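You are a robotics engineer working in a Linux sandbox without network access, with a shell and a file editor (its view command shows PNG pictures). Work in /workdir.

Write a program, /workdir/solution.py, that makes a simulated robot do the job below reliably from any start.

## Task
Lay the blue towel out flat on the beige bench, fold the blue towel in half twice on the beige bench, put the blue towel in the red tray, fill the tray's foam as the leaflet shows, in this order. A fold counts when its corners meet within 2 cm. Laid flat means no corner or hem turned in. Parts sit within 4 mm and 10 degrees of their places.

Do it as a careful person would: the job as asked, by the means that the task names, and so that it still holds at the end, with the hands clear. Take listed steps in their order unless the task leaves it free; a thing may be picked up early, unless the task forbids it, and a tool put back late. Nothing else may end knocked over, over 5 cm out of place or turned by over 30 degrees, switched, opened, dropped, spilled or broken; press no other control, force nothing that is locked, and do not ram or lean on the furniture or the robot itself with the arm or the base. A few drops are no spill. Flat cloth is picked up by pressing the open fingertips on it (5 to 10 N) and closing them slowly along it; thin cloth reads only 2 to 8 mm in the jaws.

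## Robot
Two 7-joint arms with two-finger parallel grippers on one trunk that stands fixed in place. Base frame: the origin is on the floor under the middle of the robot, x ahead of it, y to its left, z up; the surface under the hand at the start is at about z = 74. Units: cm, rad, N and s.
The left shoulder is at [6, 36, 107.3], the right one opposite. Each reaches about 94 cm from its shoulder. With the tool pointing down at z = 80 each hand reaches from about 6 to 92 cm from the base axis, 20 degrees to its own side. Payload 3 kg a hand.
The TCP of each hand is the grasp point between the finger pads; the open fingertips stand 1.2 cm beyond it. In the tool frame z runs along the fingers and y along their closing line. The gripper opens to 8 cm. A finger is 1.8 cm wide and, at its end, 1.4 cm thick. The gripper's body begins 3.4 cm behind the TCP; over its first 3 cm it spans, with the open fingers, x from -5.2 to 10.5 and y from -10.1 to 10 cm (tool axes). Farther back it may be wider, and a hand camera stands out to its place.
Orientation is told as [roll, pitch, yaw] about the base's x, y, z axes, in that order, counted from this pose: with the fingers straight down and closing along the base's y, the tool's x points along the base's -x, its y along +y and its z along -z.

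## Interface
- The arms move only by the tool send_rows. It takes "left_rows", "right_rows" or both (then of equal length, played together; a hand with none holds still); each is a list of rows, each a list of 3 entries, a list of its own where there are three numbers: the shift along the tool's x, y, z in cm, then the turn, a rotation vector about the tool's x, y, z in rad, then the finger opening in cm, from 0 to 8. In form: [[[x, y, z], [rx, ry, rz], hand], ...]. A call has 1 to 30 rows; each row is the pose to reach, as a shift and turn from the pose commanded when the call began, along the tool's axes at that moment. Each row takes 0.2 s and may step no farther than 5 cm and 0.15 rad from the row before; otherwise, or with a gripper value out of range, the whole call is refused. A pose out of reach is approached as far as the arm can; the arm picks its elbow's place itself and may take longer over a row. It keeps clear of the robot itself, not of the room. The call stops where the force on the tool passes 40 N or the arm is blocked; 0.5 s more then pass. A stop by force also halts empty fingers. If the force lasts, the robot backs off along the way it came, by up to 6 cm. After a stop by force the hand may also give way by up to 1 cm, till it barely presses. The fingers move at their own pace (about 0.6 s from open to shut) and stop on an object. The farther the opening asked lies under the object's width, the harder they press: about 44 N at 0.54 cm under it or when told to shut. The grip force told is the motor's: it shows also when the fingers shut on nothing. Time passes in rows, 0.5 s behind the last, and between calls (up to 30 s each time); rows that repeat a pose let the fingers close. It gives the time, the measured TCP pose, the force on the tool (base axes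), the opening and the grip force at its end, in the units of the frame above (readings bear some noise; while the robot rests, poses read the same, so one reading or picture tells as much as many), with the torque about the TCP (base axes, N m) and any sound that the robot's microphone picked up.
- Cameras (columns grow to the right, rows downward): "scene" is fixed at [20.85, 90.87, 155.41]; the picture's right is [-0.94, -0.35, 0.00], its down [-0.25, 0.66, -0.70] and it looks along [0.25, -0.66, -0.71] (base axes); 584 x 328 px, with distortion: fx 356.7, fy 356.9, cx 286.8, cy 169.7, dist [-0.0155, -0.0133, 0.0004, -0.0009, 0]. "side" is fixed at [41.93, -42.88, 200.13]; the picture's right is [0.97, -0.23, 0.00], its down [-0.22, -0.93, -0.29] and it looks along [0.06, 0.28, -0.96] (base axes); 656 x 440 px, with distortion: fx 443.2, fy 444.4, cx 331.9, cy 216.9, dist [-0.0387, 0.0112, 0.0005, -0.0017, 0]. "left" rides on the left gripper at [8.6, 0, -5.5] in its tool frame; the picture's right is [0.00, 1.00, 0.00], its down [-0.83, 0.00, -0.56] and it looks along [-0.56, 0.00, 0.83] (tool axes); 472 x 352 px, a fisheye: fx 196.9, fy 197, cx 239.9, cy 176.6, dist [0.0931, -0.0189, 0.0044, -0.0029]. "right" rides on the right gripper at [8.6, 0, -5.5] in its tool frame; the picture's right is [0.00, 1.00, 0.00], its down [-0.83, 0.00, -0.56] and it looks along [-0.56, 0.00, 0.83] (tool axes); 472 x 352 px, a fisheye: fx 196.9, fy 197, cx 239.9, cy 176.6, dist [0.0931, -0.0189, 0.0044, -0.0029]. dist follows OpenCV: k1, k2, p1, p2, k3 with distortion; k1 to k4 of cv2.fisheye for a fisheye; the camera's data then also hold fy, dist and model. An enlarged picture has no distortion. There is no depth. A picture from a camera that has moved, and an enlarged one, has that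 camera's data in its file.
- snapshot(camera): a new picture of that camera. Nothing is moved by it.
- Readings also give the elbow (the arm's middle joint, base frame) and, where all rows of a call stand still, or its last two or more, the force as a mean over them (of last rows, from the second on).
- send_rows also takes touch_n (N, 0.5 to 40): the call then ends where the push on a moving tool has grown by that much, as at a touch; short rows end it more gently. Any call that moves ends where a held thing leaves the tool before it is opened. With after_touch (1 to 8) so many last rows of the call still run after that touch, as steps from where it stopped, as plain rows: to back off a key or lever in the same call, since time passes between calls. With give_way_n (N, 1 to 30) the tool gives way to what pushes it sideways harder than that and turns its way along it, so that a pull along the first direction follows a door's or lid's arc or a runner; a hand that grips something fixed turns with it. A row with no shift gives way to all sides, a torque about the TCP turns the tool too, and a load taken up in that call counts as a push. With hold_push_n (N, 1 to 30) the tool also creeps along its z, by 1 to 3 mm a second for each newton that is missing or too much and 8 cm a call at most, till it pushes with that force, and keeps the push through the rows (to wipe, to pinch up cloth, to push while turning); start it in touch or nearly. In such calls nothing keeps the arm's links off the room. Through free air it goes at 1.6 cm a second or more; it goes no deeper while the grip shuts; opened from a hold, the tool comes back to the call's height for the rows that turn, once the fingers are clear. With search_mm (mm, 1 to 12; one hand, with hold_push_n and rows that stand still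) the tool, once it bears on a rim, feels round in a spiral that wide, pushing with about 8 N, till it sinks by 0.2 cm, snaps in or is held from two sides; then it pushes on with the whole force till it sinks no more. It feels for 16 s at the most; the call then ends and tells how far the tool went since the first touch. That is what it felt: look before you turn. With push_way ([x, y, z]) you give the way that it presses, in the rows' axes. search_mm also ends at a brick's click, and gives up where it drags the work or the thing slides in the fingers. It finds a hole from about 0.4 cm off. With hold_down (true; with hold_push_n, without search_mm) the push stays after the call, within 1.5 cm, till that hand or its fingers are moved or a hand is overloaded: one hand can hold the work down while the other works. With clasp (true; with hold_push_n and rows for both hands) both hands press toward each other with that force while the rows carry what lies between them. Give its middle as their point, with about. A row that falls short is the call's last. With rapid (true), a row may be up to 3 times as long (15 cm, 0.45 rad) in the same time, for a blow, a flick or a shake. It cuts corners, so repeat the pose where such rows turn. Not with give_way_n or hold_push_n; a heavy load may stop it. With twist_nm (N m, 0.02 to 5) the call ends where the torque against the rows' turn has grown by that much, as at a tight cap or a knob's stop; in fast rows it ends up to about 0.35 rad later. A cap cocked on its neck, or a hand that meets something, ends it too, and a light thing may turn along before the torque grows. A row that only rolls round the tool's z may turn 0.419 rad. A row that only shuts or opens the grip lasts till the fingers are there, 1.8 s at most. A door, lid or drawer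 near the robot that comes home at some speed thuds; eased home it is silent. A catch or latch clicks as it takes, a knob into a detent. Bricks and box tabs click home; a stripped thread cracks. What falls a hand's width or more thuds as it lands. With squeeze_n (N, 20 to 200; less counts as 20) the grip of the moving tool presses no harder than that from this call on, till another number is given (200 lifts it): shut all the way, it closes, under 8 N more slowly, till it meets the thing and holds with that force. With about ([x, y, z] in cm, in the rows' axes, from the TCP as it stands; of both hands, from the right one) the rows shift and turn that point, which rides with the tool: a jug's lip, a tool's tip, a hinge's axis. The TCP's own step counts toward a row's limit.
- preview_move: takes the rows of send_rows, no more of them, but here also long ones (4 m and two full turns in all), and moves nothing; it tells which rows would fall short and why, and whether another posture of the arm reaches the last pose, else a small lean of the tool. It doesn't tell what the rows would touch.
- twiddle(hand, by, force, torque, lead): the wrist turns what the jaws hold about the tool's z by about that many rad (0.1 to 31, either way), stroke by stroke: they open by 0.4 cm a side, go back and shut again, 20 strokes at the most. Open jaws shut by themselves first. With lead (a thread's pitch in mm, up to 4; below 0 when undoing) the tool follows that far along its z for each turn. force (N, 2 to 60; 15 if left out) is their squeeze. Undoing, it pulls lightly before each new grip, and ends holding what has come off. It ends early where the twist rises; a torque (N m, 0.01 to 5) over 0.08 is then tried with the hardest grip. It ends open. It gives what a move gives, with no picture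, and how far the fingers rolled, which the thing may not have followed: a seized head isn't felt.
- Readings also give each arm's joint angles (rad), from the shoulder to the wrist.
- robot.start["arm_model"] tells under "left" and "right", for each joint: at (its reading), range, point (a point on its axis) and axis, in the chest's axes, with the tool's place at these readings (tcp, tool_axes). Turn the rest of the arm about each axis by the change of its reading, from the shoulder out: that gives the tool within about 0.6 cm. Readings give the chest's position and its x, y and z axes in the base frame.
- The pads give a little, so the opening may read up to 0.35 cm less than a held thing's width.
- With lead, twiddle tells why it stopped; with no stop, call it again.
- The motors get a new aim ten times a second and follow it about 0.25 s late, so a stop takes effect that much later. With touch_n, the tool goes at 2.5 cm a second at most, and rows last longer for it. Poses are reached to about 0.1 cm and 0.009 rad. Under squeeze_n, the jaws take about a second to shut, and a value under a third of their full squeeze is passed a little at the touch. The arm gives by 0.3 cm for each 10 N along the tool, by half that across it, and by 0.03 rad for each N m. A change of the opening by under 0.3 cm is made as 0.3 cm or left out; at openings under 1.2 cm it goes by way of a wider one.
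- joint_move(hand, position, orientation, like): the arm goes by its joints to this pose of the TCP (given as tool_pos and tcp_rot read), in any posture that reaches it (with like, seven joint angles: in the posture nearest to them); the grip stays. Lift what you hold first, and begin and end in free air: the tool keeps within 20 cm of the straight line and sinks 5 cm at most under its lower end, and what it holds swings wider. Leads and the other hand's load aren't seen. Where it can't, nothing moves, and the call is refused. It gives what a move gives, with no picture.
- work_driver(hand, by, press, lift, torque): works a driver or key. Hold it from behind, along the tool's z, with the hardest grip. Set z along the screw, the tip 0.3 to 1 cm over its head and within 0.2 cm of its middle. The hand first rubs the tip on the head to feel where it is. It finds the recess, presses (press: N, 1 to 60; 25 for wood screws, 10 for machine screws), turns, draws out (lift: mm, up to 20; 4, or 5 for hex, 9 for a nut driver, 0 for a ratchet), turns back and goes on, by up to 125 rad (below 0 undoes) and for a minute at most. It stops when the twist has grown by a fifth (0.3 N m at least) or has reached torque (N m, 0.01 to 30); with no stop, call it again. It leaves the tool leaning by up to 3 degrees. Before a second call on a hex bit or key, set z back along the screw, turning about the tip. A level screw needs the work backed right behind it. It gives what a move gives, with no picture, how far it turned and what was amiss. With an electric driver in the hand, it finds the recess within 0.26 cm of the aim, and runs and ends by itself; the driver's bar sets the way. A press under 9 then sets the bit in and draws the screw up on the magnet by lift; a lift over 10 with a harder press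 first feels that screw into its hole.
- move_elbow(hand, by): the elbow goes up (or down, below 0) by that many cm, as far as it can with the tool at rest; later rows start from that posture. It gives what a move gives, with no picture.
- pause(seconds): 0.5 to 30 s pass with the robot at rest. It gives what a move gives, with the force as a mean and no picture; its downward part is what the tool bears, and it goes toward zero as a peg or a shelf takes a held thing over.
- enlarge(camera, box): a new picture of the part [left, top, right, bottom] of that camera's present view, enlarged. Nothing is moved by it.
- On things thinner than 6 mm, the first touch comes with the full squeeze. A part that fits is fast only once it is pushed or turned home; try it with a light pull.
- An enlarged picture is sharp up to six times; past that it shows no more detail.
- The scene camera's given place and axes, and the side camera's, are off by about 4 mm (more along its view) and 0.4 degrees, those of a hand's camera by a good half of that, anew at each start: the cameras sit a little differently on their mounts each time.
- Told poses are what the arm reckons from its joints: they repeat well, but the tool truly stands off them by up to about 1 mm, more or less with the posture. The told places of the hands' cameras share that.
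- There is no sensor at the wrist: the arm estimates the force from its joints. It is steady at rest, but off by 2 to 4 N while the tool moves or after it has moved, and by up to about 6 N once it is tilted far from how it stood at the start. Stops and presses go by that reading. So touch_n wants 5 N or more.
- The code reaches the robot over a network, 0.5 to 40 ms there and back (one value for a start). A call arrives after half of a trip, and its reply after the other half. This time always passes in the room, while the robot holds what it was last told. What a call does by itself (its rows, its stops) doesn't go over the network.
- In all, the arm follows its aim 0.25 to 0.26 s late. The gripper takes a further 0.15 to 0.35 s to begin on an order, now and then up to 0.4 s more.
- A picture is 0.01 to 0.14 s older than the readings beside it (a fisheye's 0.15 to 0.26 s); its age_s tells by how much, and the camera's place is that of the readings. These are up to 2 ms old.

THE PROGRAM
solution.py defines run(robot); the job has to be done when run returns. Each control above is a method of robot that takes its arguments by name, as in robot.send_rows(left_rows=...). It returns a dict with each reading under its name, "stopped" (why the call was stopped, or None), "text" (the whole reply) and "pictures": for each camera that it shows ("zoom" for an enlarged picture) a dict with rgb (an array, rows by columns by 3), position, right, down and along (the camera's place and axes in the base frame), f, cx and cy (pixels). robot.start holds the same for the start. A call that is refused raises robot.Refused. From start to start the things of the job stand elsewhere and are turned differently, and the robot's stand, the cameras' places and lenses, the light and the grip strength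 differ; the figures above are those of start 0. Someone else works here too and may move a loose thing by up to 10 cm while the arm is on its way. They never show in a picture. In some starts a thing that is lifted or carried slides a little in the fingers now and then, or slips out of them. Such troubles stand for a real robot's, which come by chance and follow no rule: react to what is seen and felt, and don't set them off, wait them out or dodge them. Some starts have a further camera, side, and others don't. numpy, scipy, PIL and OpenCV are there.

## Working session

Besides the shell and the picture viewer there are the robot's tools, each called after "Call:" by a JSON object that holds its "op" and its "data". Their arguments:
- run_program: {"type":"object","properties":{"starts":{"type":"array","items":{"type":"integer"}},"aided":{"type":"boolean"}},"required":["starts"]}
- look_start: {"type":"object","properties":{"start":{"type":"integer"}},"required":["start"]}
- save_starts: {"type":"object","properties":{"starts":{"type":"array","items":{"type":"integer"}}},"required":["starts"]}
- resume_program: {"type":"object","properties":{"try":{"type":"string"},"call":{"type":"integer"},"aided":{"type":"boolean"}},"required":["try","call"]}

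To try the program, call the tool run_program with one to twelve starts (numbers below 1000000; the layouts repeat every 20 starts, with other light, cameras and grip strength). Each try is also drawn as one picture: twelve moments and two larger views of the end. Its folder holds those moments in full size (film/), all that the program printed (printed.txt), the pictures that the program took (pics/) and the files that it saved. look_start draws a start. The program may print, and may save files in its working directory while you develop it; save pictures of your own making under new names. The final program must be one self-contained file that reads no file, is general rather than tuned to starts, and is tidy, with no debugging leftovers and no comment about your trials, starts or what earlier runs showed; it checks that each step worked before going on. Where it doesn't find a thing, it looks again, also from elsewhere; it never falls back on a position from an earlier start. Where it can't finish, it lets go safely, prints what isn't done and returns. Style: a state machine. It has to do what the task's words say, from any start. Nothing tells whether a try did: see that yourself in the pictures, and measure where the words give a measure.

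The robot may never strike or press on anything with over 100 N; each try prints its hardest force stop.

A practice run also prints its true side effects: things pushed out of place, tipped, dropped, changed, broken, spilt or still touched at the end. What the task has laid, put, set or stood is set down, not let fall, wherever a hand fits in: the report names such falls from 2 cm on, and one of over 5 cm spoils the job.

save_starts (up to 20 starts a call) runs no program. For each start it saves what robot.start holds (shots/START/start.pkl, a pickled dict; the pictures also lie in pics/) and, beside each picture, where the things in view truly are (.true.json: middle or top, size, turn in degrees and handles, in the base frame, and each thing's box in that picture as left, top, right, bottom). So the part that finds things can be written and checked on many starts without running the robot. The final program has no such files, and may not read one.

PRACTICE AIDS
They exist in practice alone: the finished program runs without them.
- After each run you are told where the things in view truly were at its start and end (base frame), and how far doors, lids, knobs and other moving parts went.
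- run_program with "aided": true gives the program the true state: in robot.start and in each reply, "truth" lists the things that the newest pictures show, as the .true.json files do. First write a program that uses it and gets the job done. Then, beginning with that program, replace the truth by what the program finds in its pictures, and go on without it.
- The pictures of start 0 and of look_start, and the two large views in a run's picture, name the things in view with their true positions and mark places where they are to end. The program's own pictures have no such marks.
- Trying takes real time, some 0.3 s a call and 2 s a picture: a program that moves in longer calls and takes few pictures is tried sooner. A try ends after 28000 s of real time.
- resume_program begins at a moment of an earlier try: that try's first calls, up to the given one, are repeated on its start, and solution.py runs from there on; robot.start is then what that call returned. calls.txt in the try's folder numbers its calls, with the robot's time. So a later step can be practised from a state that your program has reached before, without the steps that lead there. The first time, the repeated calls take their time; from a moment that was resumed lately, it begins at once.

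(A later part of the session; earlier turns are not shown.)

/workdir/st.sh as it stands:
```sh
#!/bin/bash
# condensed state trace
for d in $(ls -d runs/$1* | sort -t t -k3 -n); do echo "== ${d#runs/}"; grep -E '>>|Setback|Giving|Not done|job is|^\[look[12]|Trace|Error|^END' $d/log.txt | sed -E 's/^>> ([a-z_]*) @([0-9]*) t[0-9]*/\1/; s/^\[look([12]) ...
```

```bash
cd /workdir; ./st.sh 069 600 | grep -v '^$' | sed 's/dock.*//' ; awk '/def fold_twice/,0' tmp/src_069/4_towel.py
```

```text
== 069_start200
survey clear mr spread spread draw_out spread draw_out fold_once <0.8> fold_twice <0.5> { the second fold is not neat} mr shake_out { a hand missed the towel} mr spread spread shake_out spread spread shake_out spread spread draw_out spread draw_out fold_once <1.3> fold_twice { a hand missed the towel} mr fold_twice <1.8> stow <1.8> <0.8> 
== 069_start201
survey clear mr spread draw_out fold_once <0.8> fold_twice <1.3> stow <1.3> <2.1> 
== 069_start202
survey clear mr spread draw_out fold_once <1.0> fold_twice <1.5> stow <1.5> <5.9> 
== 069_start203
survey clear mr spread spread draw_out spread spread { a hand missed the towel} mr draw_out { a move was cut short} mr spread draw_out spread draw_out spread draw_out fold_once <0.9> fold_twice <1.5> stow <1.5> <4.0> 
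== 069_start204
survey clear mr spread draw_out fold_once <0.9> fold_twice <1.3> stow <1.3> <7.9> 
== 069_start205
survey clear mr spread draw_out fold_once <0.7> fold_twice <1.1> stow <1.1> <1.4> 
== 069_start206
survey clear mr spread draw_out fold_once <2.5> { the first fold is not neat} mr spread { a hand missed the towel} mr spread shake_out spread { a hand missed the towel} mr spread { a hand missed the towel} mr shake_out spread spread { a move was cut short} mr shake_out spread { a hand missed the towel} mr spread shake_out spread spread draw_out fold_once <2.6> fold_twice <4.5> { the second fold is not neat} mr shake_out spread { a move was cut short} mr shake_out { a hand missed the towel} mr Giving up on 'spread'. tidy Not done: lay the towel flat; fold it twice; put it in the tray; fill the 
== 069_start207
survey clear mr spread draw_out fold_once <0.6> fold_twice <1.4> stow <1.4> <3.2> 
== 069_start208
survey clear mr spread draw_out spread { a hand missed the towel} mr spread { a move was cut short} mr shake_out { a hand missed the towel} mr spread draw_out spread { a move was cut short} mr spread { a move was cut short} mr shake_out spread draw_out fold_once <3.5> fold_twice { a move was cut short} mr stow <3.6> <3.2> 
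== 069_start209
survey clear mr spread draw_out fold_once <1.2> fold_twice <1.2> stow <1.2> <4.4> 
== 069_start210
survey clear mr spread draw_out fold_once <0.8> fold_twice <1.3> stow <1.3> <7.4> 
== 069_start211
survey clear mr spread draw_out fold_once <1.2> fold_twice <3.2> stow <3.2> <4.2> 
    def fold_twice(self, rim):
        """Carries the jutting end of the doubled towel over onto its far end."""
        box, bites = Rectangle(rim), {"left": 2.3, "right": 3.0}
        turn, corner = heading(box.u), right_corner(rim, box.u)
        print('  jut %.2f' % (self.bench.edge - rim[:, 0].min()), 'edge %.2f' % (self.bench.edge - self.rig.robot.edge)) #DEV
        span = self.scoop(rim, bites, TILTS, 0.26)

        def arc(*points):
            end = corner + box.v * (span / 2 + INSET["right"] + 0.7) - box.u * 0.5
            return ({h: pair(end - box.u * (short + bites[h]), z, span, SPLAY, turn=turn)[h] for h in HANDS} for short, z in points)

        self.sweep(*arc((20, 84.2), (14.2, 88.2), (10, 87.1), (6, 84)), step=1.5, hold=2)
        corner = self.far_corner(box, corner)
        if V.get('pics'): self.rig.robot.tw('arc'); print('   seen', corner - self.rig.robot.o[:2]) #DEV
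        self.sweep(*arc((1.5, 79.2), (0, 77.4)), step=1.5)
        self.lay_down(box.u, 0.45)
        self.centre = box.centre + box.u * 8.3

    # ----- stowing

    def stow(self, rim):
        """Takes the folded towel by the ends of its crease and trails it into the tray's compartment."""
        box, tray = Rectangle(rim), self.bench.tray
        span = self.scoop(rim, dict.fromkeys(HANDS, 3.0), dict.fromkeys(HANDS, 0), 0.5)
        goal, u = posed(COMPARTMENT, tray)[:2], towards(tray[3])

        def held(ahead, z, span):
            return pair(goal + u * ahead, z, span, SPLAY, turn=tray[3])

        self.sweep(*(pair(box.centre + box.u * ahead, z, span, SPLAY, turn=heading(box.u)) for ahead, z in ((1, 86), (5, 92), (5, 97))), step=2.5)
        self.sweep(held(5, 97, span - 0.5), step=3.5)
        span = self.tauten(lambda s: held(5, 97, s), span + vec(-0.5, 0.1, 0.7, 1.3))
        self.sweep(held(8.5, 93, span), step=2, hold=3)
        if V.get('pics'): self.rig.robot.enlarge(camera='right', box=[110, 40, 370, 270]); self.rig.robot.tw('hung') #DEV
        self.sweep(*(held(ahead, z, span) for ahead, z in ((8.5, 91), (7.8, 88.8), (4.6, 85.2), (-3.2, 79.2), (-6.3, 77.8))), step=1.2)
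        self.lay_down(-u, 0.9, 3.0)
        self.centre = goal
```

```bash
cd /workdir; ls; wc -l src/*.py; cat solution.py; cat build.py
```

```text
__pycache__
build.py
core.py
data
dev.py
devrun.py
exp.py
heapshow.py
kin.py
last.py
lg.sh
lib.py
main.py
mont.py
pick.py
pics
runs
scenes.py
shots
show.py
showlook.py
solution.py
src
st.sh
start0
sub.py
t_col.py
t_corner.py
t_fall.py
t_fall2.py
t_foam.py
t_part.py
tmp
  168 src/0_base.py
  216 src/1_see.py
  171 src/2_rig.py
  431 src/3_parts.py
  491 src/4_towel.py
  231 src/5_job.py
 1708 total
import sys; sys.path.insert(0,'/workdir')
from devrun import *
def go(j,r):
    if r.no in(219,222): return falls(j,r)
    main.V['pics']=1
    main.STATES.update(fold_twice=(1,'make_room'),stow=(1,'tidy'),spread=(3,'make_room'),fold_once=(1,'tidy'),tidy=(0,'tidy'),dock=(2,'dock'))
    once(j)
    if r.no==204: sabotage(j)
    j.run()
def run(robot): guard(robot,go)
import glob,sys,re
src='\n\n'.join(open(f).read().rstrip()+'\n' for f in sorted(glob.glob('/workdir/src/*.py')))
open('/workdir/main.py','w').write(src)
if 'final' in sys.argv:
    out=''.join(l for l in src.splitlines(True) if '#DEV' not in l and 'DBG' not in l)
    open('/workdir/solution.py','w').write(out)
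```

```bash
cd /workdir; cat src/0_base.py src/5_job.py
```

```text
"""Spreads and folds the blue towel, stows it in the red tray and fills the tray's foam."""
import re
from collections import Counter
from contextlib import suppress
from dataclasses import dataclass
from itertools import product
from typing import Callable

import cv2
import numpy as np
from scipy.ndimage import gaussian_filter1d, map_coordinates
from scipy.optimize import least_squares, minimize
from scipy.spatial.transform import Rotation

HANDS = ("left", "right")
SIGN = {"left": 1.0, "right": -1.0}
SHOULDER = {"left": np.array([6.0, 36.0, 107.3]), "right": np.array([6.0, -36.0, 107.3])}
DOWN = np.diag([-1.0, 1.0, -1.0])
BENCH_Z, POCKET_Z, FOAM_Z = 74.0, 74.5, 76.26
TOWEL_SIDE = 33.3
V = dict() #DEV


class Setback(Exception):
    """A step did not come off; the state machine decides how to go on."""


def need(condition, complaint):
    if not condition:
        raise Setback(complaint)


# ---------------------------------------------------------------- geometry

def vec(*values):
    return np.array(values, float)


AHEAD, LEFT = vec(1, 0), vec(0, 1)


def norm(v):
    return np.linalg.norm(v, axis=-1)


def unit(v):
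    return np.asarray(v, float) / (norm(v)[..., None] + 1e-12)


def perp(v):
    return vec(-v[1], v[0])


def heading(v):
    return float(np.arctan2(v[1], v[0]))


def towards(angle):
    return vec(np.cos(angle), np.sin(angle))


def wrap(angle, period=2 * np.pi):
    return (angle + period / 2) % period - period / 2


def bearing(hand, xy):
    return heading(np.asarray(xy)[:2] - SHOULDER[hand][:2])


def grid(*ranges):
    return np.stack(np.meshgrid(*ranges, indexing="ij"), -1)


def posed(points, pose):
    """Points of a thing that stands at pose [x, y, z, yaw]."""
    c, s = towards(pose[3])
    return np.asarray(points) @ np.array([[c, s, 0], [-s, c, 0], [0, 0, 1]]) + pose[:3]


def box_distance(offsets, half):
    """Signed distance from a box about the origin."""
    out = np.abs(offsets) - half
    return norm(np.maximum(out, 0)) + np.minimum(out.max(-1), 0)


def frame(yaw, lean=(0.0, 0.0)):
    """Tool axes: fingers down, turned by yaw, then leant by a level rotation vector."""
    turn = Rotation.from_rotvec([lean[0], lean[1], 0]) * Rotation.from_rotvec([0, 0, yaw])
    return turn.as_matrix() @ DOWN


def leaning(side, angle):
    """The lean that takes the gripper's body toward a side."""
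    return perp(unit(side)) * angle


def way(xy=None, z=None, yaw=None, lean=None, grip=None):
    """A waypoint [x, y, z, yaw, lean x, lean y, opening]; what is left out stays as it is."""
    blank = (np.nan, np.nan)
    parts = (*(blank if xy is None else xy[:2]), z, yaw, *(blank if lean is None else lean), grip)
    return np.array([np.nan if v is None else v for v in parts], float)


def filled(waypoint, before):
    return np.where(np.isnan(waypoint), before, waypoint)


def turned(*profile):
    """Points on a body of revolution, from (height, radius) pairs."""
    return np.array([[*(r * towards(a)), z] for z, r in profile for a in np.arange(32) * np.pi / 16])


def boxed(*profile):
    """Points round a block, from (height, half length, half width)."""
    steps = np.linspace(-1, 1, 5 + int(1.5 * profile[0][1]))
    rim = [(i, j) for i in steps for j in steps if 1 in (abs(i), abs(j))]
    return np.array([[i * a, j * b, z] for z, a, b in profile for i, j in rim])


COMPASS = np.array([towards(a) for a in np.arange(24) * np.pi / 12]).T


# ---------------------------------------------------------------- the things of the job

@dataclass(eq=False)
class Part:
    name: str
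    colour: Callable        # which tints belong to its coloured portion
    marker: np.ndarray      # points on that portion
    body: np.ndarray        # points on all of it
    waist: float            # the height up to which its sides are straight
    pocket: tuple           # its place in the tray: x, y, yaw
    hole: tuple             # the pocket's radius, or its half length and half width
    period: float = 0.0     # the turn after which it looks the same; 0 if it is round

    def width(self, twist=0.0):
        return 2 * (self.body[:, :2] @ perp(towards(twist))).max()

    @property
    def height(self):
        return self.body[:, 2].max()

    @property
    def fallen(self):
        """Its points when it lies on its side with its top ahead."""
        return self.body[:, [2, 0, 1]] + vec(0, 0, self.width() / 2)


OIL = Part("oil bottle", lambda u, v, w: (u > 0.6) & (v > -0.15), turned((5.95, 0.74), (7.07, 0.74), (8.6, 0.1)),
           turned((0, 1.58), (2.5, 1.58), (5, 1.58), (7.1, 0.74), (8, 0.3), (8.6, 0.1)), 5.0, (-13.5, -7.5, 0), (1.67,))
TIN = Part("grease tin", lambda u, v, w: (u < -0.62) & (v < 0.05), turned((2.8, 2.4), (3.6, 2.4)),
           turned((0, 2.35), (2.5, 2.4), (3.6, 2.4)), 3.6, (-13.0, 7.0, 0), (2.45,))
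BITS = Part("bit case", lambda u, v, w: (u > 0.3) & (v < -0.25), boxed((2.42, 2.6, 1.0), (4.05, 2.6, 1.0), (4.2, 2.45, 0.85)),
            boxed((0, 2.65, 1.08), (2.5, 2.65, 1.08), (4.2, 2.65, 1.08)), 4.1, (-7.5, 0.53, np.pi / 2), (2.76, 1.19), np.pi)
LOCK = Part("threadlock bottle", lambda u, v, w: (u < -0.3) & (v > 0.42), turned((3.95, 1.15), (4.03, 1.15)),
            turned((0, 1.15), (2, 1.15), (4.3, 1.15), (4.9, 0.7), (6, 0.62), (7.1, 0.15)), 4.0, (-14.0, -0.37, 0), (1.22,))
COUPLING = Part("air coupling", lambda u, v, w: w < 0.72, turned((4.2, 0.6)),
                turned((0, 0.8), (2.1, 0.8), (2.3, 1.03), (4.2, 1.03)), 4.1, (-7.5, -7.5, 0), (0.93,))
PLUGS = Part("earplug case", lambda u, v, w: (u > 0) & (u < 0.5) & (v > 0.3), boxed((2.82, 1.19, 1.19), (3.85, 1.19, 1.19), (4, 1.04, 1.04)),
             boxed((0, 1.28, 1.28), (2.5, 1.28, 1.28), (4, 1.28, 1.28)), 3.9, (-7.2, 8.0, 0), (1.39, 1.39), np.pi / 2)
LEAFLET_ORDER = (OIL, TIN, BITS, LOCK, COUPLING, PLUGS)
TRAY = boxed((0, 17.5, 11.5), (3, 17.5, 11.5))
COMPARTMENT = vec(6.5, 0, 0.4)
LEAFLET = np.array([[10.2 * up, along, 28.7 * up] for up in np.linspace(0, 1, 20) for along in np.linspace(0, 42, 22)])


def pocket_of(part, tray):
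    return vec(*posed([*part.pocket[:2], POCKET_Z - BENCH_Z], tray), tray[3] + part.pocket[2])
# ---------------------------------------------------------------- the job

STEPS = ("lay the towel flat", "fold it twice", "put it in the tray", "fill the foam", "put the tray back")

# state: (how often it may be entered, where to go on after a setback in it)
STATES = {
    "survey": (3, "survey"),
    "clear": (8, "clear"),
    "make_room": (12, "make_room"),
    "assess": (40, "make_room"),
    "spread": (12, "make_room"),
    "draw_out": (14, "make_room"),
    "shake_out": (10, "make_room"),
    "fold_once": (7, "make_room"),
    "fold_twice": (7, "make_room"),
    "stow": (6, "make_room"),
    "dock": (10, "dock"),
    "fill": (20, "dock"),
    "seat": (6, "dock"),
    "tidy": (3, "tidy"),
}


class Job:
    """The state machine: each state does its step, checks it and names the next state."""

    def __init__(self, robot):
        self.robot, self.rig = robot, Rig(robot)
        self.bench = Bench(self.rig)
        self.towel = Towel(self.rig, self.bench)
        self.visits, self.misses, self.done, self.rim = Counter(), Counter(), set(), None
        self.tried, self.sitting = [], set()

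    def run(self, state="survey"):
        while state:
            limit, fallback = STATES[state]
            self.visits[state] += 1
            if self.visits[state] > limit:
                print(f"Giving up on '{state}'.")
                state = None if state in ("survey", "tidy") else "tidy"
                continue
            try:
                print('>>', state, self.mark()) #DEV
                state = getattr(self, state)()
            except (Setback, self.robot.Refused) as trouble:
                print(f"Setback in '{state}': {trouble}")
                self.let_go()
                state = fallback
        undone = [step for step in STEPS if step not in self.done]
        print("Not done: " + "; ".join(undone) if undone else "The job is done.")

    def let_go(self):
        """Puts down whatever is held and takes the open hands up."""
        rig, bench = self.rig, self.bench
        with suppress(Setback, self.robot.Refused):
            if bench.carried and rig.width[bench.carried[0]] > 1:
                bench.set_down(*bench.carried)
            elif not bench.carried and self.towel.lane is not None:
                self.towel.put_down()
        bench.carried = None
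        for hand in HANDS:
            with suppress(self.robot.Refused):
                rig.fingers(**{hand: [min(8, max(rig.aim[hand][6], rig.width[hand] + 1.5, 3))] * 3})
                rig.attempt(**{hand: in_reach(hand, filled(way(z=max(88, rig.aim[hand][2])), rig.aim[hand]))})

    # ----- making ready

    def survey(self):
        self.bench.survey()
        self.towel.lane = self.bench.home[1] + 23.7
        self.towel.centre = self.towel.hint = vec(self.bench.edge + 22, self.towel.lane + 7)
        return "clear"

    def in_the_way(self, part, pose):
        return pose[1] - part.width() / 2 < self.bench.home[1] + 53

    def clear(self):
        """Stands the parts that are in the towel's way farther off."""
        bench = self.bench
        if self.visits["clear"] > 1:
            self.towel.ready(ELBOW_UP)
        bench.find_loose()
        while True:
            blocking = [part for part, pose in bench.parts.items() if self.in_the_way(part, pose)]
            if not blocking:
                bench.withdraw("left")
                return "make_room"
            part = max(blocking, key=lambda p: p.height - 3 * self.misses[p])
            self.misses[part] += 1
            bench.shift("left", part, bench.free_spot("left", part, (bench.edge + 4, bench.leaflet[0] - 7), (bench.home[1] + 57, bench.end - 4)))
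            self.misses[part] = 0

    def make_room(self):
        """Has the tray a little to the right, and the arms ready for the towel."""
        bench, aside = self.bench, self.bench.home - vec(0, 7, 0, 0)
        if norm(bench.tray[:2] - aside[:2]) > 1.5:
            if self.visits["make_room"] > 1:
                self.towel.ready(ELBOW_UP)
            bench.slide_tray(aside)
        bench.heap = bench.heap[:0]
        self.towel.ready(ELBOW_OUT)
        return "assess"

    # ----- the towel

    def look(self, folds):
        """Looks at the towel; tells whether it lies neatly with so many folds."""
        self.rim = self.towel.view(*((13, 105) if folds == 2 else (21, 116)))
        self.info(folds) #DEV
        return is_neat(self.towel.scene, self.rim, folds)

    def juts(self):
        """Whether the doubled towel lies as the second fold needs it, with its near right corner over the bench's edge."""
        box = Rectangle(self.rim)
        return box.size[0] > box.size[1] and heading(box.u) < -0.1 and self.bench.edge - self.rim[:, 0].min() > 0.7

    def assess(self):
        """Takes up the folding where it stopped, or chooses what brings the towel nearer to lying flat."""
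        flat, box = self.look(0), Rectangle(self.rim)
        if STEPS[0] in self.done and is_neat(self.towel.scene, self.rim, 2) and self.misses["stow"] < 3:
            self.misses["stow"] += 1
            self.done.add(STEPS[1])
            return "stow"
        if STEPS[0] in self.done and is_neat(self.towel.scene, self.rim, 1) and self.juts() and self.misses["fold"] < 2:
            self.misses["fold"] += 1
            return "fold_twice"
        self.done -= set(STEPS[:3])
        self.misses["stow"] = self.misses["fold"] = 0
        near = box.centre[0] - box.size[0] / 2 - self.bench.edge
        if flat and abs(box.centre[1] - self.towel.lane) < 4 and near < 6:
            self.done.add(STEPS[0])
            self.tried = []
            return "fold_once"
        if box.size[1] > 25 and area(self.rim) > 450 and near < 1 and self.tried[-2:] != ["draw_out"] * 2:
            state = "draw_out"
        elif area(self.rim) < 320 and self.visits["fold_twice"] and "shake_out" not in self.tried[-1:]:
            state = "shake_out"
        else:
            state = "shake_out" if self.tried[-2:] == ["spread"] * 2 else "spread"
        self.tried.append(state)
        return state

    def spread(self):
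        """Takes the likeliest hem; of a towel that keeps a corner turned in, one that ends at that corner."""
        candidates = hems(self.rim)[:4]
        if area(self.rim) > 0.95 * TOWEL_SIDE ** 2:
            self.misses["flat"] += 1
            candidates = candidates if self.misses["flat"] % 2 else candidates[::-1]
        choice = self.towel.hem_grasps(self.rim, candidates)
        if not choice:
            self.tried.append("shake_out")
            return "shake_out"
        self.towel.spread(*choice)
        return "assess"

    def draw_out(self):
        self.towel.draw_out(self.rim)
        return "assess"

    def shake_out(self):
        self.towel.shake_out(self.rim)
        return "assess"

    def fold_once(self):
        self.towel.fold_once(self.rim)
        need(self.look(1), "the first fold is not neat")
        return "fold_twice"

    def fold_twice(self):
        self.towel.fold_twice(self.rim)
        need(self.look(2), "the second fold is not neat")
        self.done.add(STEPS[1])
        return "stow"

    def stow(self):
        bench = self.bench
        bench.slide_tray(bench.berth())
        need(self.look(2), "the folded towel was disturbed")
        self.towel.stow(self.rim)
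        self.look(2)
        inside = box_distance((self.rim - posed(COMPARTMENT, bench.tray)[:2]) @ posed(np.eye(3), bench.tray * [0, 0, 0, 1])[:2, :2].T, (11.1, 10.7))
        print('  inside %.1f' % inside.max(), 'groove %.1f' % grooves(self.towel.scene, self.rim, 2.2)) #DEV
        need(inside.max() < 5, "the towel is not in the tray")
        if inside.max() < 0.5 and grooves(self.towel.scene, self.rim, 2.2) < 6:
            self.done.add(STEPS[2])
        return "dock"

    # ----- the foam

    def dock(self):
        """Brings the foam within the left hand's reach, and finds it and the parts that are still to go in."""
        bench = self.bench
        self.towel.ready(ELBOW_UP)
        bench.withdraw("left")
        bench.slide_tray(bench.dock())
        bench.find_loose()
        need(not bench.lost or self.visits["dock"] > 3, "not in sight: " + ", ".join(part.name for part in bench.lost))
        if not bench.loose():
            return "tidy"
        bench.gauge_foam("left")
        return "fill"

    def fill(self):
        self.bench.insert("left", self.bench.loose()[0])
        return "seat"

    def seat(self):
        """Checks the part that went in last, and works it home if it sits askew."""
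        bench, part = self.bench, self.bench.seated[-1]
        for tries in range(4):
            if bench.sits("left", part):
                self.sitting.add(part)
                break
            if tries < 3:
                bench.reseat("left", part)
        if len(self.sitting) == len(LEAFLET_ORDER):
            self.done.add(STEPS[3])
        return "fill" if bench.loose() else "tidy"

    def tidy(self):
        """Slides the tray back to where it stood and takes the hands away."""
        bench = self.bench
        if STEPS[3] not in self.done:
            self.towel.ready(ELBOW_UP)
        bench.withdraw("left")
        bench.slide_tray(bench.home)
        self.done.add(STEPS[4])


def run(robot):
    Job(robot).run()
```

```bash
cd /workdir; cat src/4_towel.py | head -270
```

```text
# ---------------------------------------------------------------- the towel's outline

def evened(rim):
    """A rim smoothed, anticlockwise, in steps of 0.2 cm."""
    if cv2.contourArea(rim.astype(np.float32), True) < 0:
        rim = rim[::-1]
    rim = gaussian_filter1d(rim, 1.5, axis=0, mode="wrap")
    rim = np.vstack([rim, rim[:1]])
    run = np.r_[0, np.cumsum(norm(np.diff(rim, axis=0)))]
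    return np.stack([np.interp(np.arange(0, run[-1], 0.2), run, rim[:, k]) for k in (0, 1)], 1)


def area(rim):
    return cv2.contourArea(rim.astype(np.float32))


def bends(rim, span):
    a, b = rim - np.roll(rim, span, 0), np.roll(rim, -span, 0) - rim
    return np.arctan2(a[:, 0] * b[:, 1] - a[:, 1] * b[:, 0], (a * b).sum(1))


def tips(rim):
    sharp = bends(rim, 5)
    return [i for i in range(len(rim)) if sharp[i] > 0.5 and sharp[i] == sharp.take(range(i - 6, i + 7), mode="wrap").max()]


def hems(rim):
    """Stretches of the rim that may be a whole hem, best first: (score, first index, last index)."""
    sharp, wide = bends(rim, 5), bends(rim, 12)
    found = []
    for i, j in product(tips(rim), repeat=2):
        count = (j - i) % len(rim)
        if 110 < count < 190:
            between = sharp.take(range(i + 8, i + count - 7), mode="wrap")
            rough = (np.maximum(-between - 0.2, 0) + np.maximum(between - 0.6, 0)).sum()
            score = sum(min(wide[k], 1.5) + 0.5 * min(sharp[k], 1.3) for k in (i, j))
            found.append((score - 0.2 * abs(count * 0.2 - 32) - 0.2 * rough, i, j))
    return sorted(found, reverse=True)


def chord(rim, point, direction):
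    """Where a line through a point leaves the rim, backward and forward, as distances along it."""
    along = (rim[np.abs((rim - point) @ perp(direction)) < 0.4] - point) @ direction
    need(len(along) > 1 and np.ptp(along) > 2, "the towel is not where its outline suggests")
    middle = (along.min() + along.max()) / 2
    return along[along < middle].mean(), along[along > middle].mean()


def corner_of(rim, u, v):
    """Where the two sides of a rim that face along u and along v meet."""
    a, b = rim @ u, rim @ v
    x, y = a[np.argmax(a + b)], b[np.argmax(a + b)]
    first, second = (a > x - 2) & (np.abs(b - y + 2.5) < 1.2), (b > y - 2) & (np.abs(a - x + 2.5) < 1.2)
    return u * (np.median(a[first]) if first.any() else x) + v * (np.median(b[second]) if second.any() else y)


class Rectangle:
    """The rectangle along the sides of a rim; u points roughly ahead and v to the left."""

    def __init__(self, rim):
        self.rim = rim
        self.centre, _, angle = cv2.minAreaRect(rim.astype(np.float32))
        self.u = towards(wrap(np.radians(angle), np.pi / 2))
        for _ in range(2):
            sides = []
            for d in (self.u, perp(self.u), -self.u, -perp(self.u)):
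                out, along = (rim - self.centre) @ d, (rim - self.centre) @ perp(d)
                side = (out > 0.3 * out.max()) & (np.abs(along) < 0.33 * np.ptp(along))
                sides.append(np.polyfit(along[side], out[side], 1) if side.sum() > 5 else (0, out.max()))
            slope, out = np.transpose(sides)
            self.centre = self.centre + self.u * (out[0] - out[2]) / 2 + perp(self.u) * (out[1] - out[3]) / 2
            self.u = towards(heading(self.u) - np.median(slope))
        self.v, self.size = perp(self.u), out[:2] + out[2:]

    def corner_gap(self):
        """How far the rim is from the rectangle's corners, at most."""
        corners = self.centre + grid([-0.5, 0.5], [-0.5, 0.5]).reshape(-1, 2) * self.size @ np.array([self.u, self.v])
        return norm(self.rim[:, None] - corners).min(0).max()


def grooves(view, rim, margin):
    """The area of the dark lines that hems and pleats draw inside a rim, farther in than a margin."""
    inside = cv2.fillPoly(np.zeros(view.seen.shape, np.uint8), [((rim - view.origin) / view.res).astype(np.int32)], 1)
    deep = cv2.distanceTransform(inside, cv2.DIST_L2, 5) * view.res > margin
    shade = np.log(cv2.GaussianBlur(view.rgb[..., 1:].sum(-1) + 20, (0, 0), 1.0))
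    groove = cv2.morphologyEx(shade, cv2.MORPH_BLACKHAT, cv2.getStructuringElement(cv2.MORPH_ELLIPSE, (7, 7)))
    return (deep & (groove > 0.05)).sum() * view.res ** 2


# least and most of the short and of the long side, widest gap at a corner, most groove
NEAT = (((32.0, 35.0), (32.0, 35.0), 1.1, np.inf), ((15.5, 17.5), (32.0, 34.8), 1.3, 1.0), ((15.5, 17.6), (15.5, 17.9), 1.4, 1.0))


def is_neat(view, rim, folds):
    """Whether the towel lies flat, or folded so many times with its corners together."""
    box, (*sides, gap, groove) = Rectangle(rim), NEAT[folds]
    return (all(low < size < high for size, (low, high) in zip(sorted(box.size), sides)) and area(rim) > 0.96 * box.size.prod()
            and box.corner_gap() < gap and grooves(view, rim, 1.8) < groove)


# ---------------------------------------------------------------- handling the towel

ELBOW_OUT = (-0.7, 1.1, 1.4, 2.1, -1.1, 1.4, -0.3)
ELBOW_AHEAD = (-0.3, 0.9, 1.1, 2.6, -2.1, 1.0, 1.3)
ELBOW_UP = (0.0, 0.1, 0.0, 2.1, 0.0, 0.9, 0.0)
ABREAST = {"left": -np.pi / 2, "right": np.pi / 2}
PRESS_Z = BENCH_Z + 1.1
SPLAY = 0.25
TILT = 0.33
INSET = {"left": 1.4, "right": 0.8}
TILTS = {"left": 0, "right": TILT}
OVER, JUT = -3, 1.5
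TRAIL = ((0, 91.2), (1, 88.2), (5, 85.7), (13.7, 78.5), (17.2, 76.6))


def pair(centre, z, span, splay=0.0, back=0.0, turn=0.0):
    """Waypoints for both hands abreast, leaning apart and back toward the robot; turn swings the pair round."""
    out = {h: towards(turn + SIGN[h] * np.pi / 2) for h in HANDS}
    return {h: way(centre + out[h] * span / 2, z, ABREAST[h] + turn, leaning(out[h], splay) + leaning(-AHEAD, back)) for h in HANDS}


def pinning(hand, pin, turn, tilt, gap):
    """The waypoint, one of a pair abreast, at which the far finger's tip rests on a point; tilt lowers the near finger."""
    u = towards(turn)
    yaw, lean = ABREAST[hand] + turn, leaning(SIGN[hand] * perp(u), SPLAY) + leaning(-u, tilt)
    place = pin - frame(yaw, lean) @ vec(0.9, SIGN[hand] * gap / 2, 1.2)
    return way(place, place[2], yaw, lean, gap)


class Towel:
    """The two-handed work on the towel."""

    def __init__(self, rig, bench):
        self.rig, self.bench = rig, bench
        self.centre = self.lane = self.scene = self.hint = None

    def ready(self, like):
        """Puts the arms, well above the bench, in a posture."""
        rig, waiting = self.rig, set(HANDS)
        for hand in HANDS * 2:
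            if hand in waiting:
                place = (self.bench.edge + 17, self.bench.home[1] + 25 + SIGN[hand] * 22)
                with suppress(rig.robot.Refused):
                    rig.attempt(**{hand: way(z=max(92, rig.aim[hand][2]), grip=8)})
                    rig.posture(hand, way(place, 104, ABREAST[hand] * (like is ELBOW_OUT), (0, 0)), like)
                    waiting.remove(hand)
        need(not waiting, "an arm cannot get into its posture")

    def stand_back(self):
        """Takes both hands up off the towel, and the left one aside."""
        rig, paths = self.rig, {}
        for hand, pose in rig.aim.items():
            y = SIGN[hand] * max(SIGN[hand] * pose[1], SIGN[hand] * self.centre[1] + 14)
            up = way((np.clip(pose[0], 44, self.bench.edge + 20), y), max(94, pose[2]), pose[3], (0, 0), pose[6])
            paths[hand] = [way(z=max(pose[2], min(pose[2] + 4, 83))), in_reach(hand, up, 27)]
        paths["left"].append(way((max(46, self.bench.edge + 10), self.lane + 38), 108, -0.9, (0, 0), 8))
        rig.move(**paths)

    def view(self, half=21, height=116):
        """The towel's rim as seen from above."""
        rig, bench = self.rig, self.bench
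        self.stand_back()
        for _ in range(3):
            rig.move(hold=1, right=rig.overhead("right", (min(self.centre[0] - 2, bench.edge + 22), self.centre[1]), height))
            view = rig.look("right", self.centre, half, BENCH_Z + 0.2)
            rims = view.patches(is_towel(*view.tint(bench.paper["right"])), 30)
            if rims:
                middle = (rims[0].min(0) + rims[0].max(0)) / 2
                whole = np.abs(rims[0] - self.centre).max() < half + 0.5
                self.centre = middle
                if whole:
                    self.scene = view
                    return evened(rims[0])
            half, height = half + 6, min(height + 8, 126)
        raise Setback("the towel is not in sight")

    def reachable(self, *pairs):
        return {h: [in_reach(h, filled(p[h], self.rig.aim[h]), 27) for p in pairs] for h in HANDS}

    def sweep(self, *pairs, **arguments):
        """Moves both hands, with the towel, through pairs of waypoints."""
        self.rig.move(**self.reachable(*pairs), **arguments)

    # ----- taking hold

    def stances(self, hand, xy, yaw, opening):
        """Ways to set open fingertips on a point, square to a yaw and clear of the things around: (cost, waypoint)."""
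        obstacles, found = self.bench.obstacles(), []
        for quarter, lean in product((-1, 0, 1, 2), (0, -0.25, 0.25, 0.5)):
            turn = ABREAST[hand] + wrap(yaw + quarter * np.pi / 2 - ABREAST[hand])
            pose = way(xy, PRESS_Z + 0.7 * abs(lean), turn, leaning(towards(turn), lean), opening)
            on_bench = xy[0] - self.bench.edge > max(2, 0.8 + abs(np.sin(turn)) * (opening / 2 + 0.7))
            if on_bench and room(pose, obstacles) > 0.5 and 25 < norm(stretch_of(hand, pose)) < 71.3:
                found.append((abs(turn - ABREAST[hand]) + 2 * abs(lean) + lean + 0.8 * abs(quarter), pose))
        return found

    def approach(self, grasps):
        """Paths that bring the hands from well above to just over their grasps, the right one ahead of the left."""
        paths = {}
        for hand, grasp in grasps.items():
            start, top = self.rig.aim[hand], 103 if hand == "left" and grasp[0] > self.bench.leaflet[0] - 12 else 90
            high, low = (in_reach(hand, filled(way(z=min(z, start[2])), grasp), 27) for z in (top, 84))
            paths[hand] = [high if hand == "right" else 0.7 * start + 0.3 * high, high, low, filled(way(z=grasp[2] + 2), grasp)]
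        return paths

    def press(self, grasps):
        """Brings the fingertips down on the towel."""
        rig = self.rig
        rig.move(**{h: filled(way(z=g[2] + 0.9), g) for h, g in grasps.items()})
        rig.rub(step=0.25, hold=1, **grasps)
        print('  press', [(round(rig.pos[h][2] - g[2], 2), round(rig.force[h][2])) for h, g in grasps.items()], end='') #DEV

    def pinch(self, grasps):
        """Gathers a ridge of cloth between the fingers and lifts it a little."""
        self.press(grasps)
        closing = {h: [filled(way(grip=gap), g) for gap in (*np.linspace(g[6], 1.4, 5)[1:], 0, 0, 0)] for h, g in grasps.items()}
        self.rig.rub(options={"squeeze_n": 200}, **closing)
        self.lift(list(grasps), vec(0, 0))

    def lift(self, hands, shift):
        rig = self.rig
        if max(rig.width[h] for h in hands) > 0.5:
            rig.fingers(**{h: 0 for h in hands})
        rig.rub(step=1.0, **{h: way(rig.aim[h][:2] + shift, BENCH_Z + 4.5, grip=0) for h in hands})
        print(' lifted', [rig.width[h] for h in hands]) #DEV
        need(min(rig.width[h] for h in hands) > 0.12, "a hand missed the towel")

    def tauten(self, poses, spans):
        """Draws the hands apart, through the waypoints that poses gives for each span, till the towel pulls; gives the span before."""
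        rig, pulls = self.rig, []
        for span in spans:
            self.sweep(poses(span), hold=1)
            pulls.append((rig.force["right"] - rig.force["left"]) @ unit(rig.pos["left"] - rig.pos["right"]))
            if pulls[-1] - pulls[0] > 5:
                break
        print('  span %.1f' % span, np.round(pulls).astype(int)) #DEV
        return spans[len(pulls) - 2]

    # ----- laying it flat

    def hem_grasps(self, rim, candidates):
        """Grasps at the ends of the first hem that both hands can get at, and the turns that bring it across; or None."""
        for _, *ends in candidates:
            options, turns = [], {}
            for hand, (k, sense) in zip(HANDS, sorted(zip(ends, (1, -1)), key=lambda end: -rim[end[0], 1])):
                along = unit(rim[(k + sense * 22) % len(rim)] - rim[(k + sense * 3) % len(rim)])
                turns[hand] = wrap(heading(along) - ABREAST[hand])
                options.append(self.stances(hand, rim[k] + 1.8 * along + 1.5 * sense * perp(along), ABREAST[hand] + turns[hand], 4.0))
            for left, right in sorted(product(*options), key=lambda both: both[0][0] + both[1][0])[:12]:
                grasps = {"left": left[1], "right": right[1]}
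                apart = min(room(left[1], shell(right[1])), room(right[1], shell(left[1])))
                if apart > 1.5 and self.rig.feasible(**self.approach(grasps)):
                    print('  hem %.1f' % _, [np.round(g[:6] - [self.bench.edge, self.lane, 74, 0, 0, 0], 1) for g in grasps.values()]) #DEV
                    return grasps, turns

    def spread(self, grasps, turns):
        """Lifts the towel by the ends of a hem and lays it toward the robot, till that hem hangs over the bench's edge."""
        self.rig.move(**self.approach(grasps))
        self.pinch(grasps)
        yaws = {h: np.clip(g[3] - turns[h], *sorted((0, ABREAST[h]))) for h, g in grasps.items()}

        def held(x, z, span, back=0.0):
            return {h: filled(way(yaw=yaws[h]), p) for h, p in pair(vec(self.bench.edge + x, self.lane), z, span, back=back).items()}

        self.sweep({h: way(z=86) for h in HANDS}, held(22, 109, 19))
        span = self.tauten(lambda s: held(22, 109, s), (20, 22.5, 24.5, 26, 27, 28, 29, 30))
        self.sweep(held(36, 107, span, 0.45), hold=3)
        self.sweep(held(35, 103, span, 0.45), held(28, 99, span, 0.2), held(8, 81, span), step=2.5)
        self.sweep(held(OVER, 78.5, span) if span > 25 and self.trails_far() else held(6, 78, span), step=2.5, hold=1)
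        self.rig.fingers(left=[2, 4, 5, 5], right=[2, 4, 5, 5])
```

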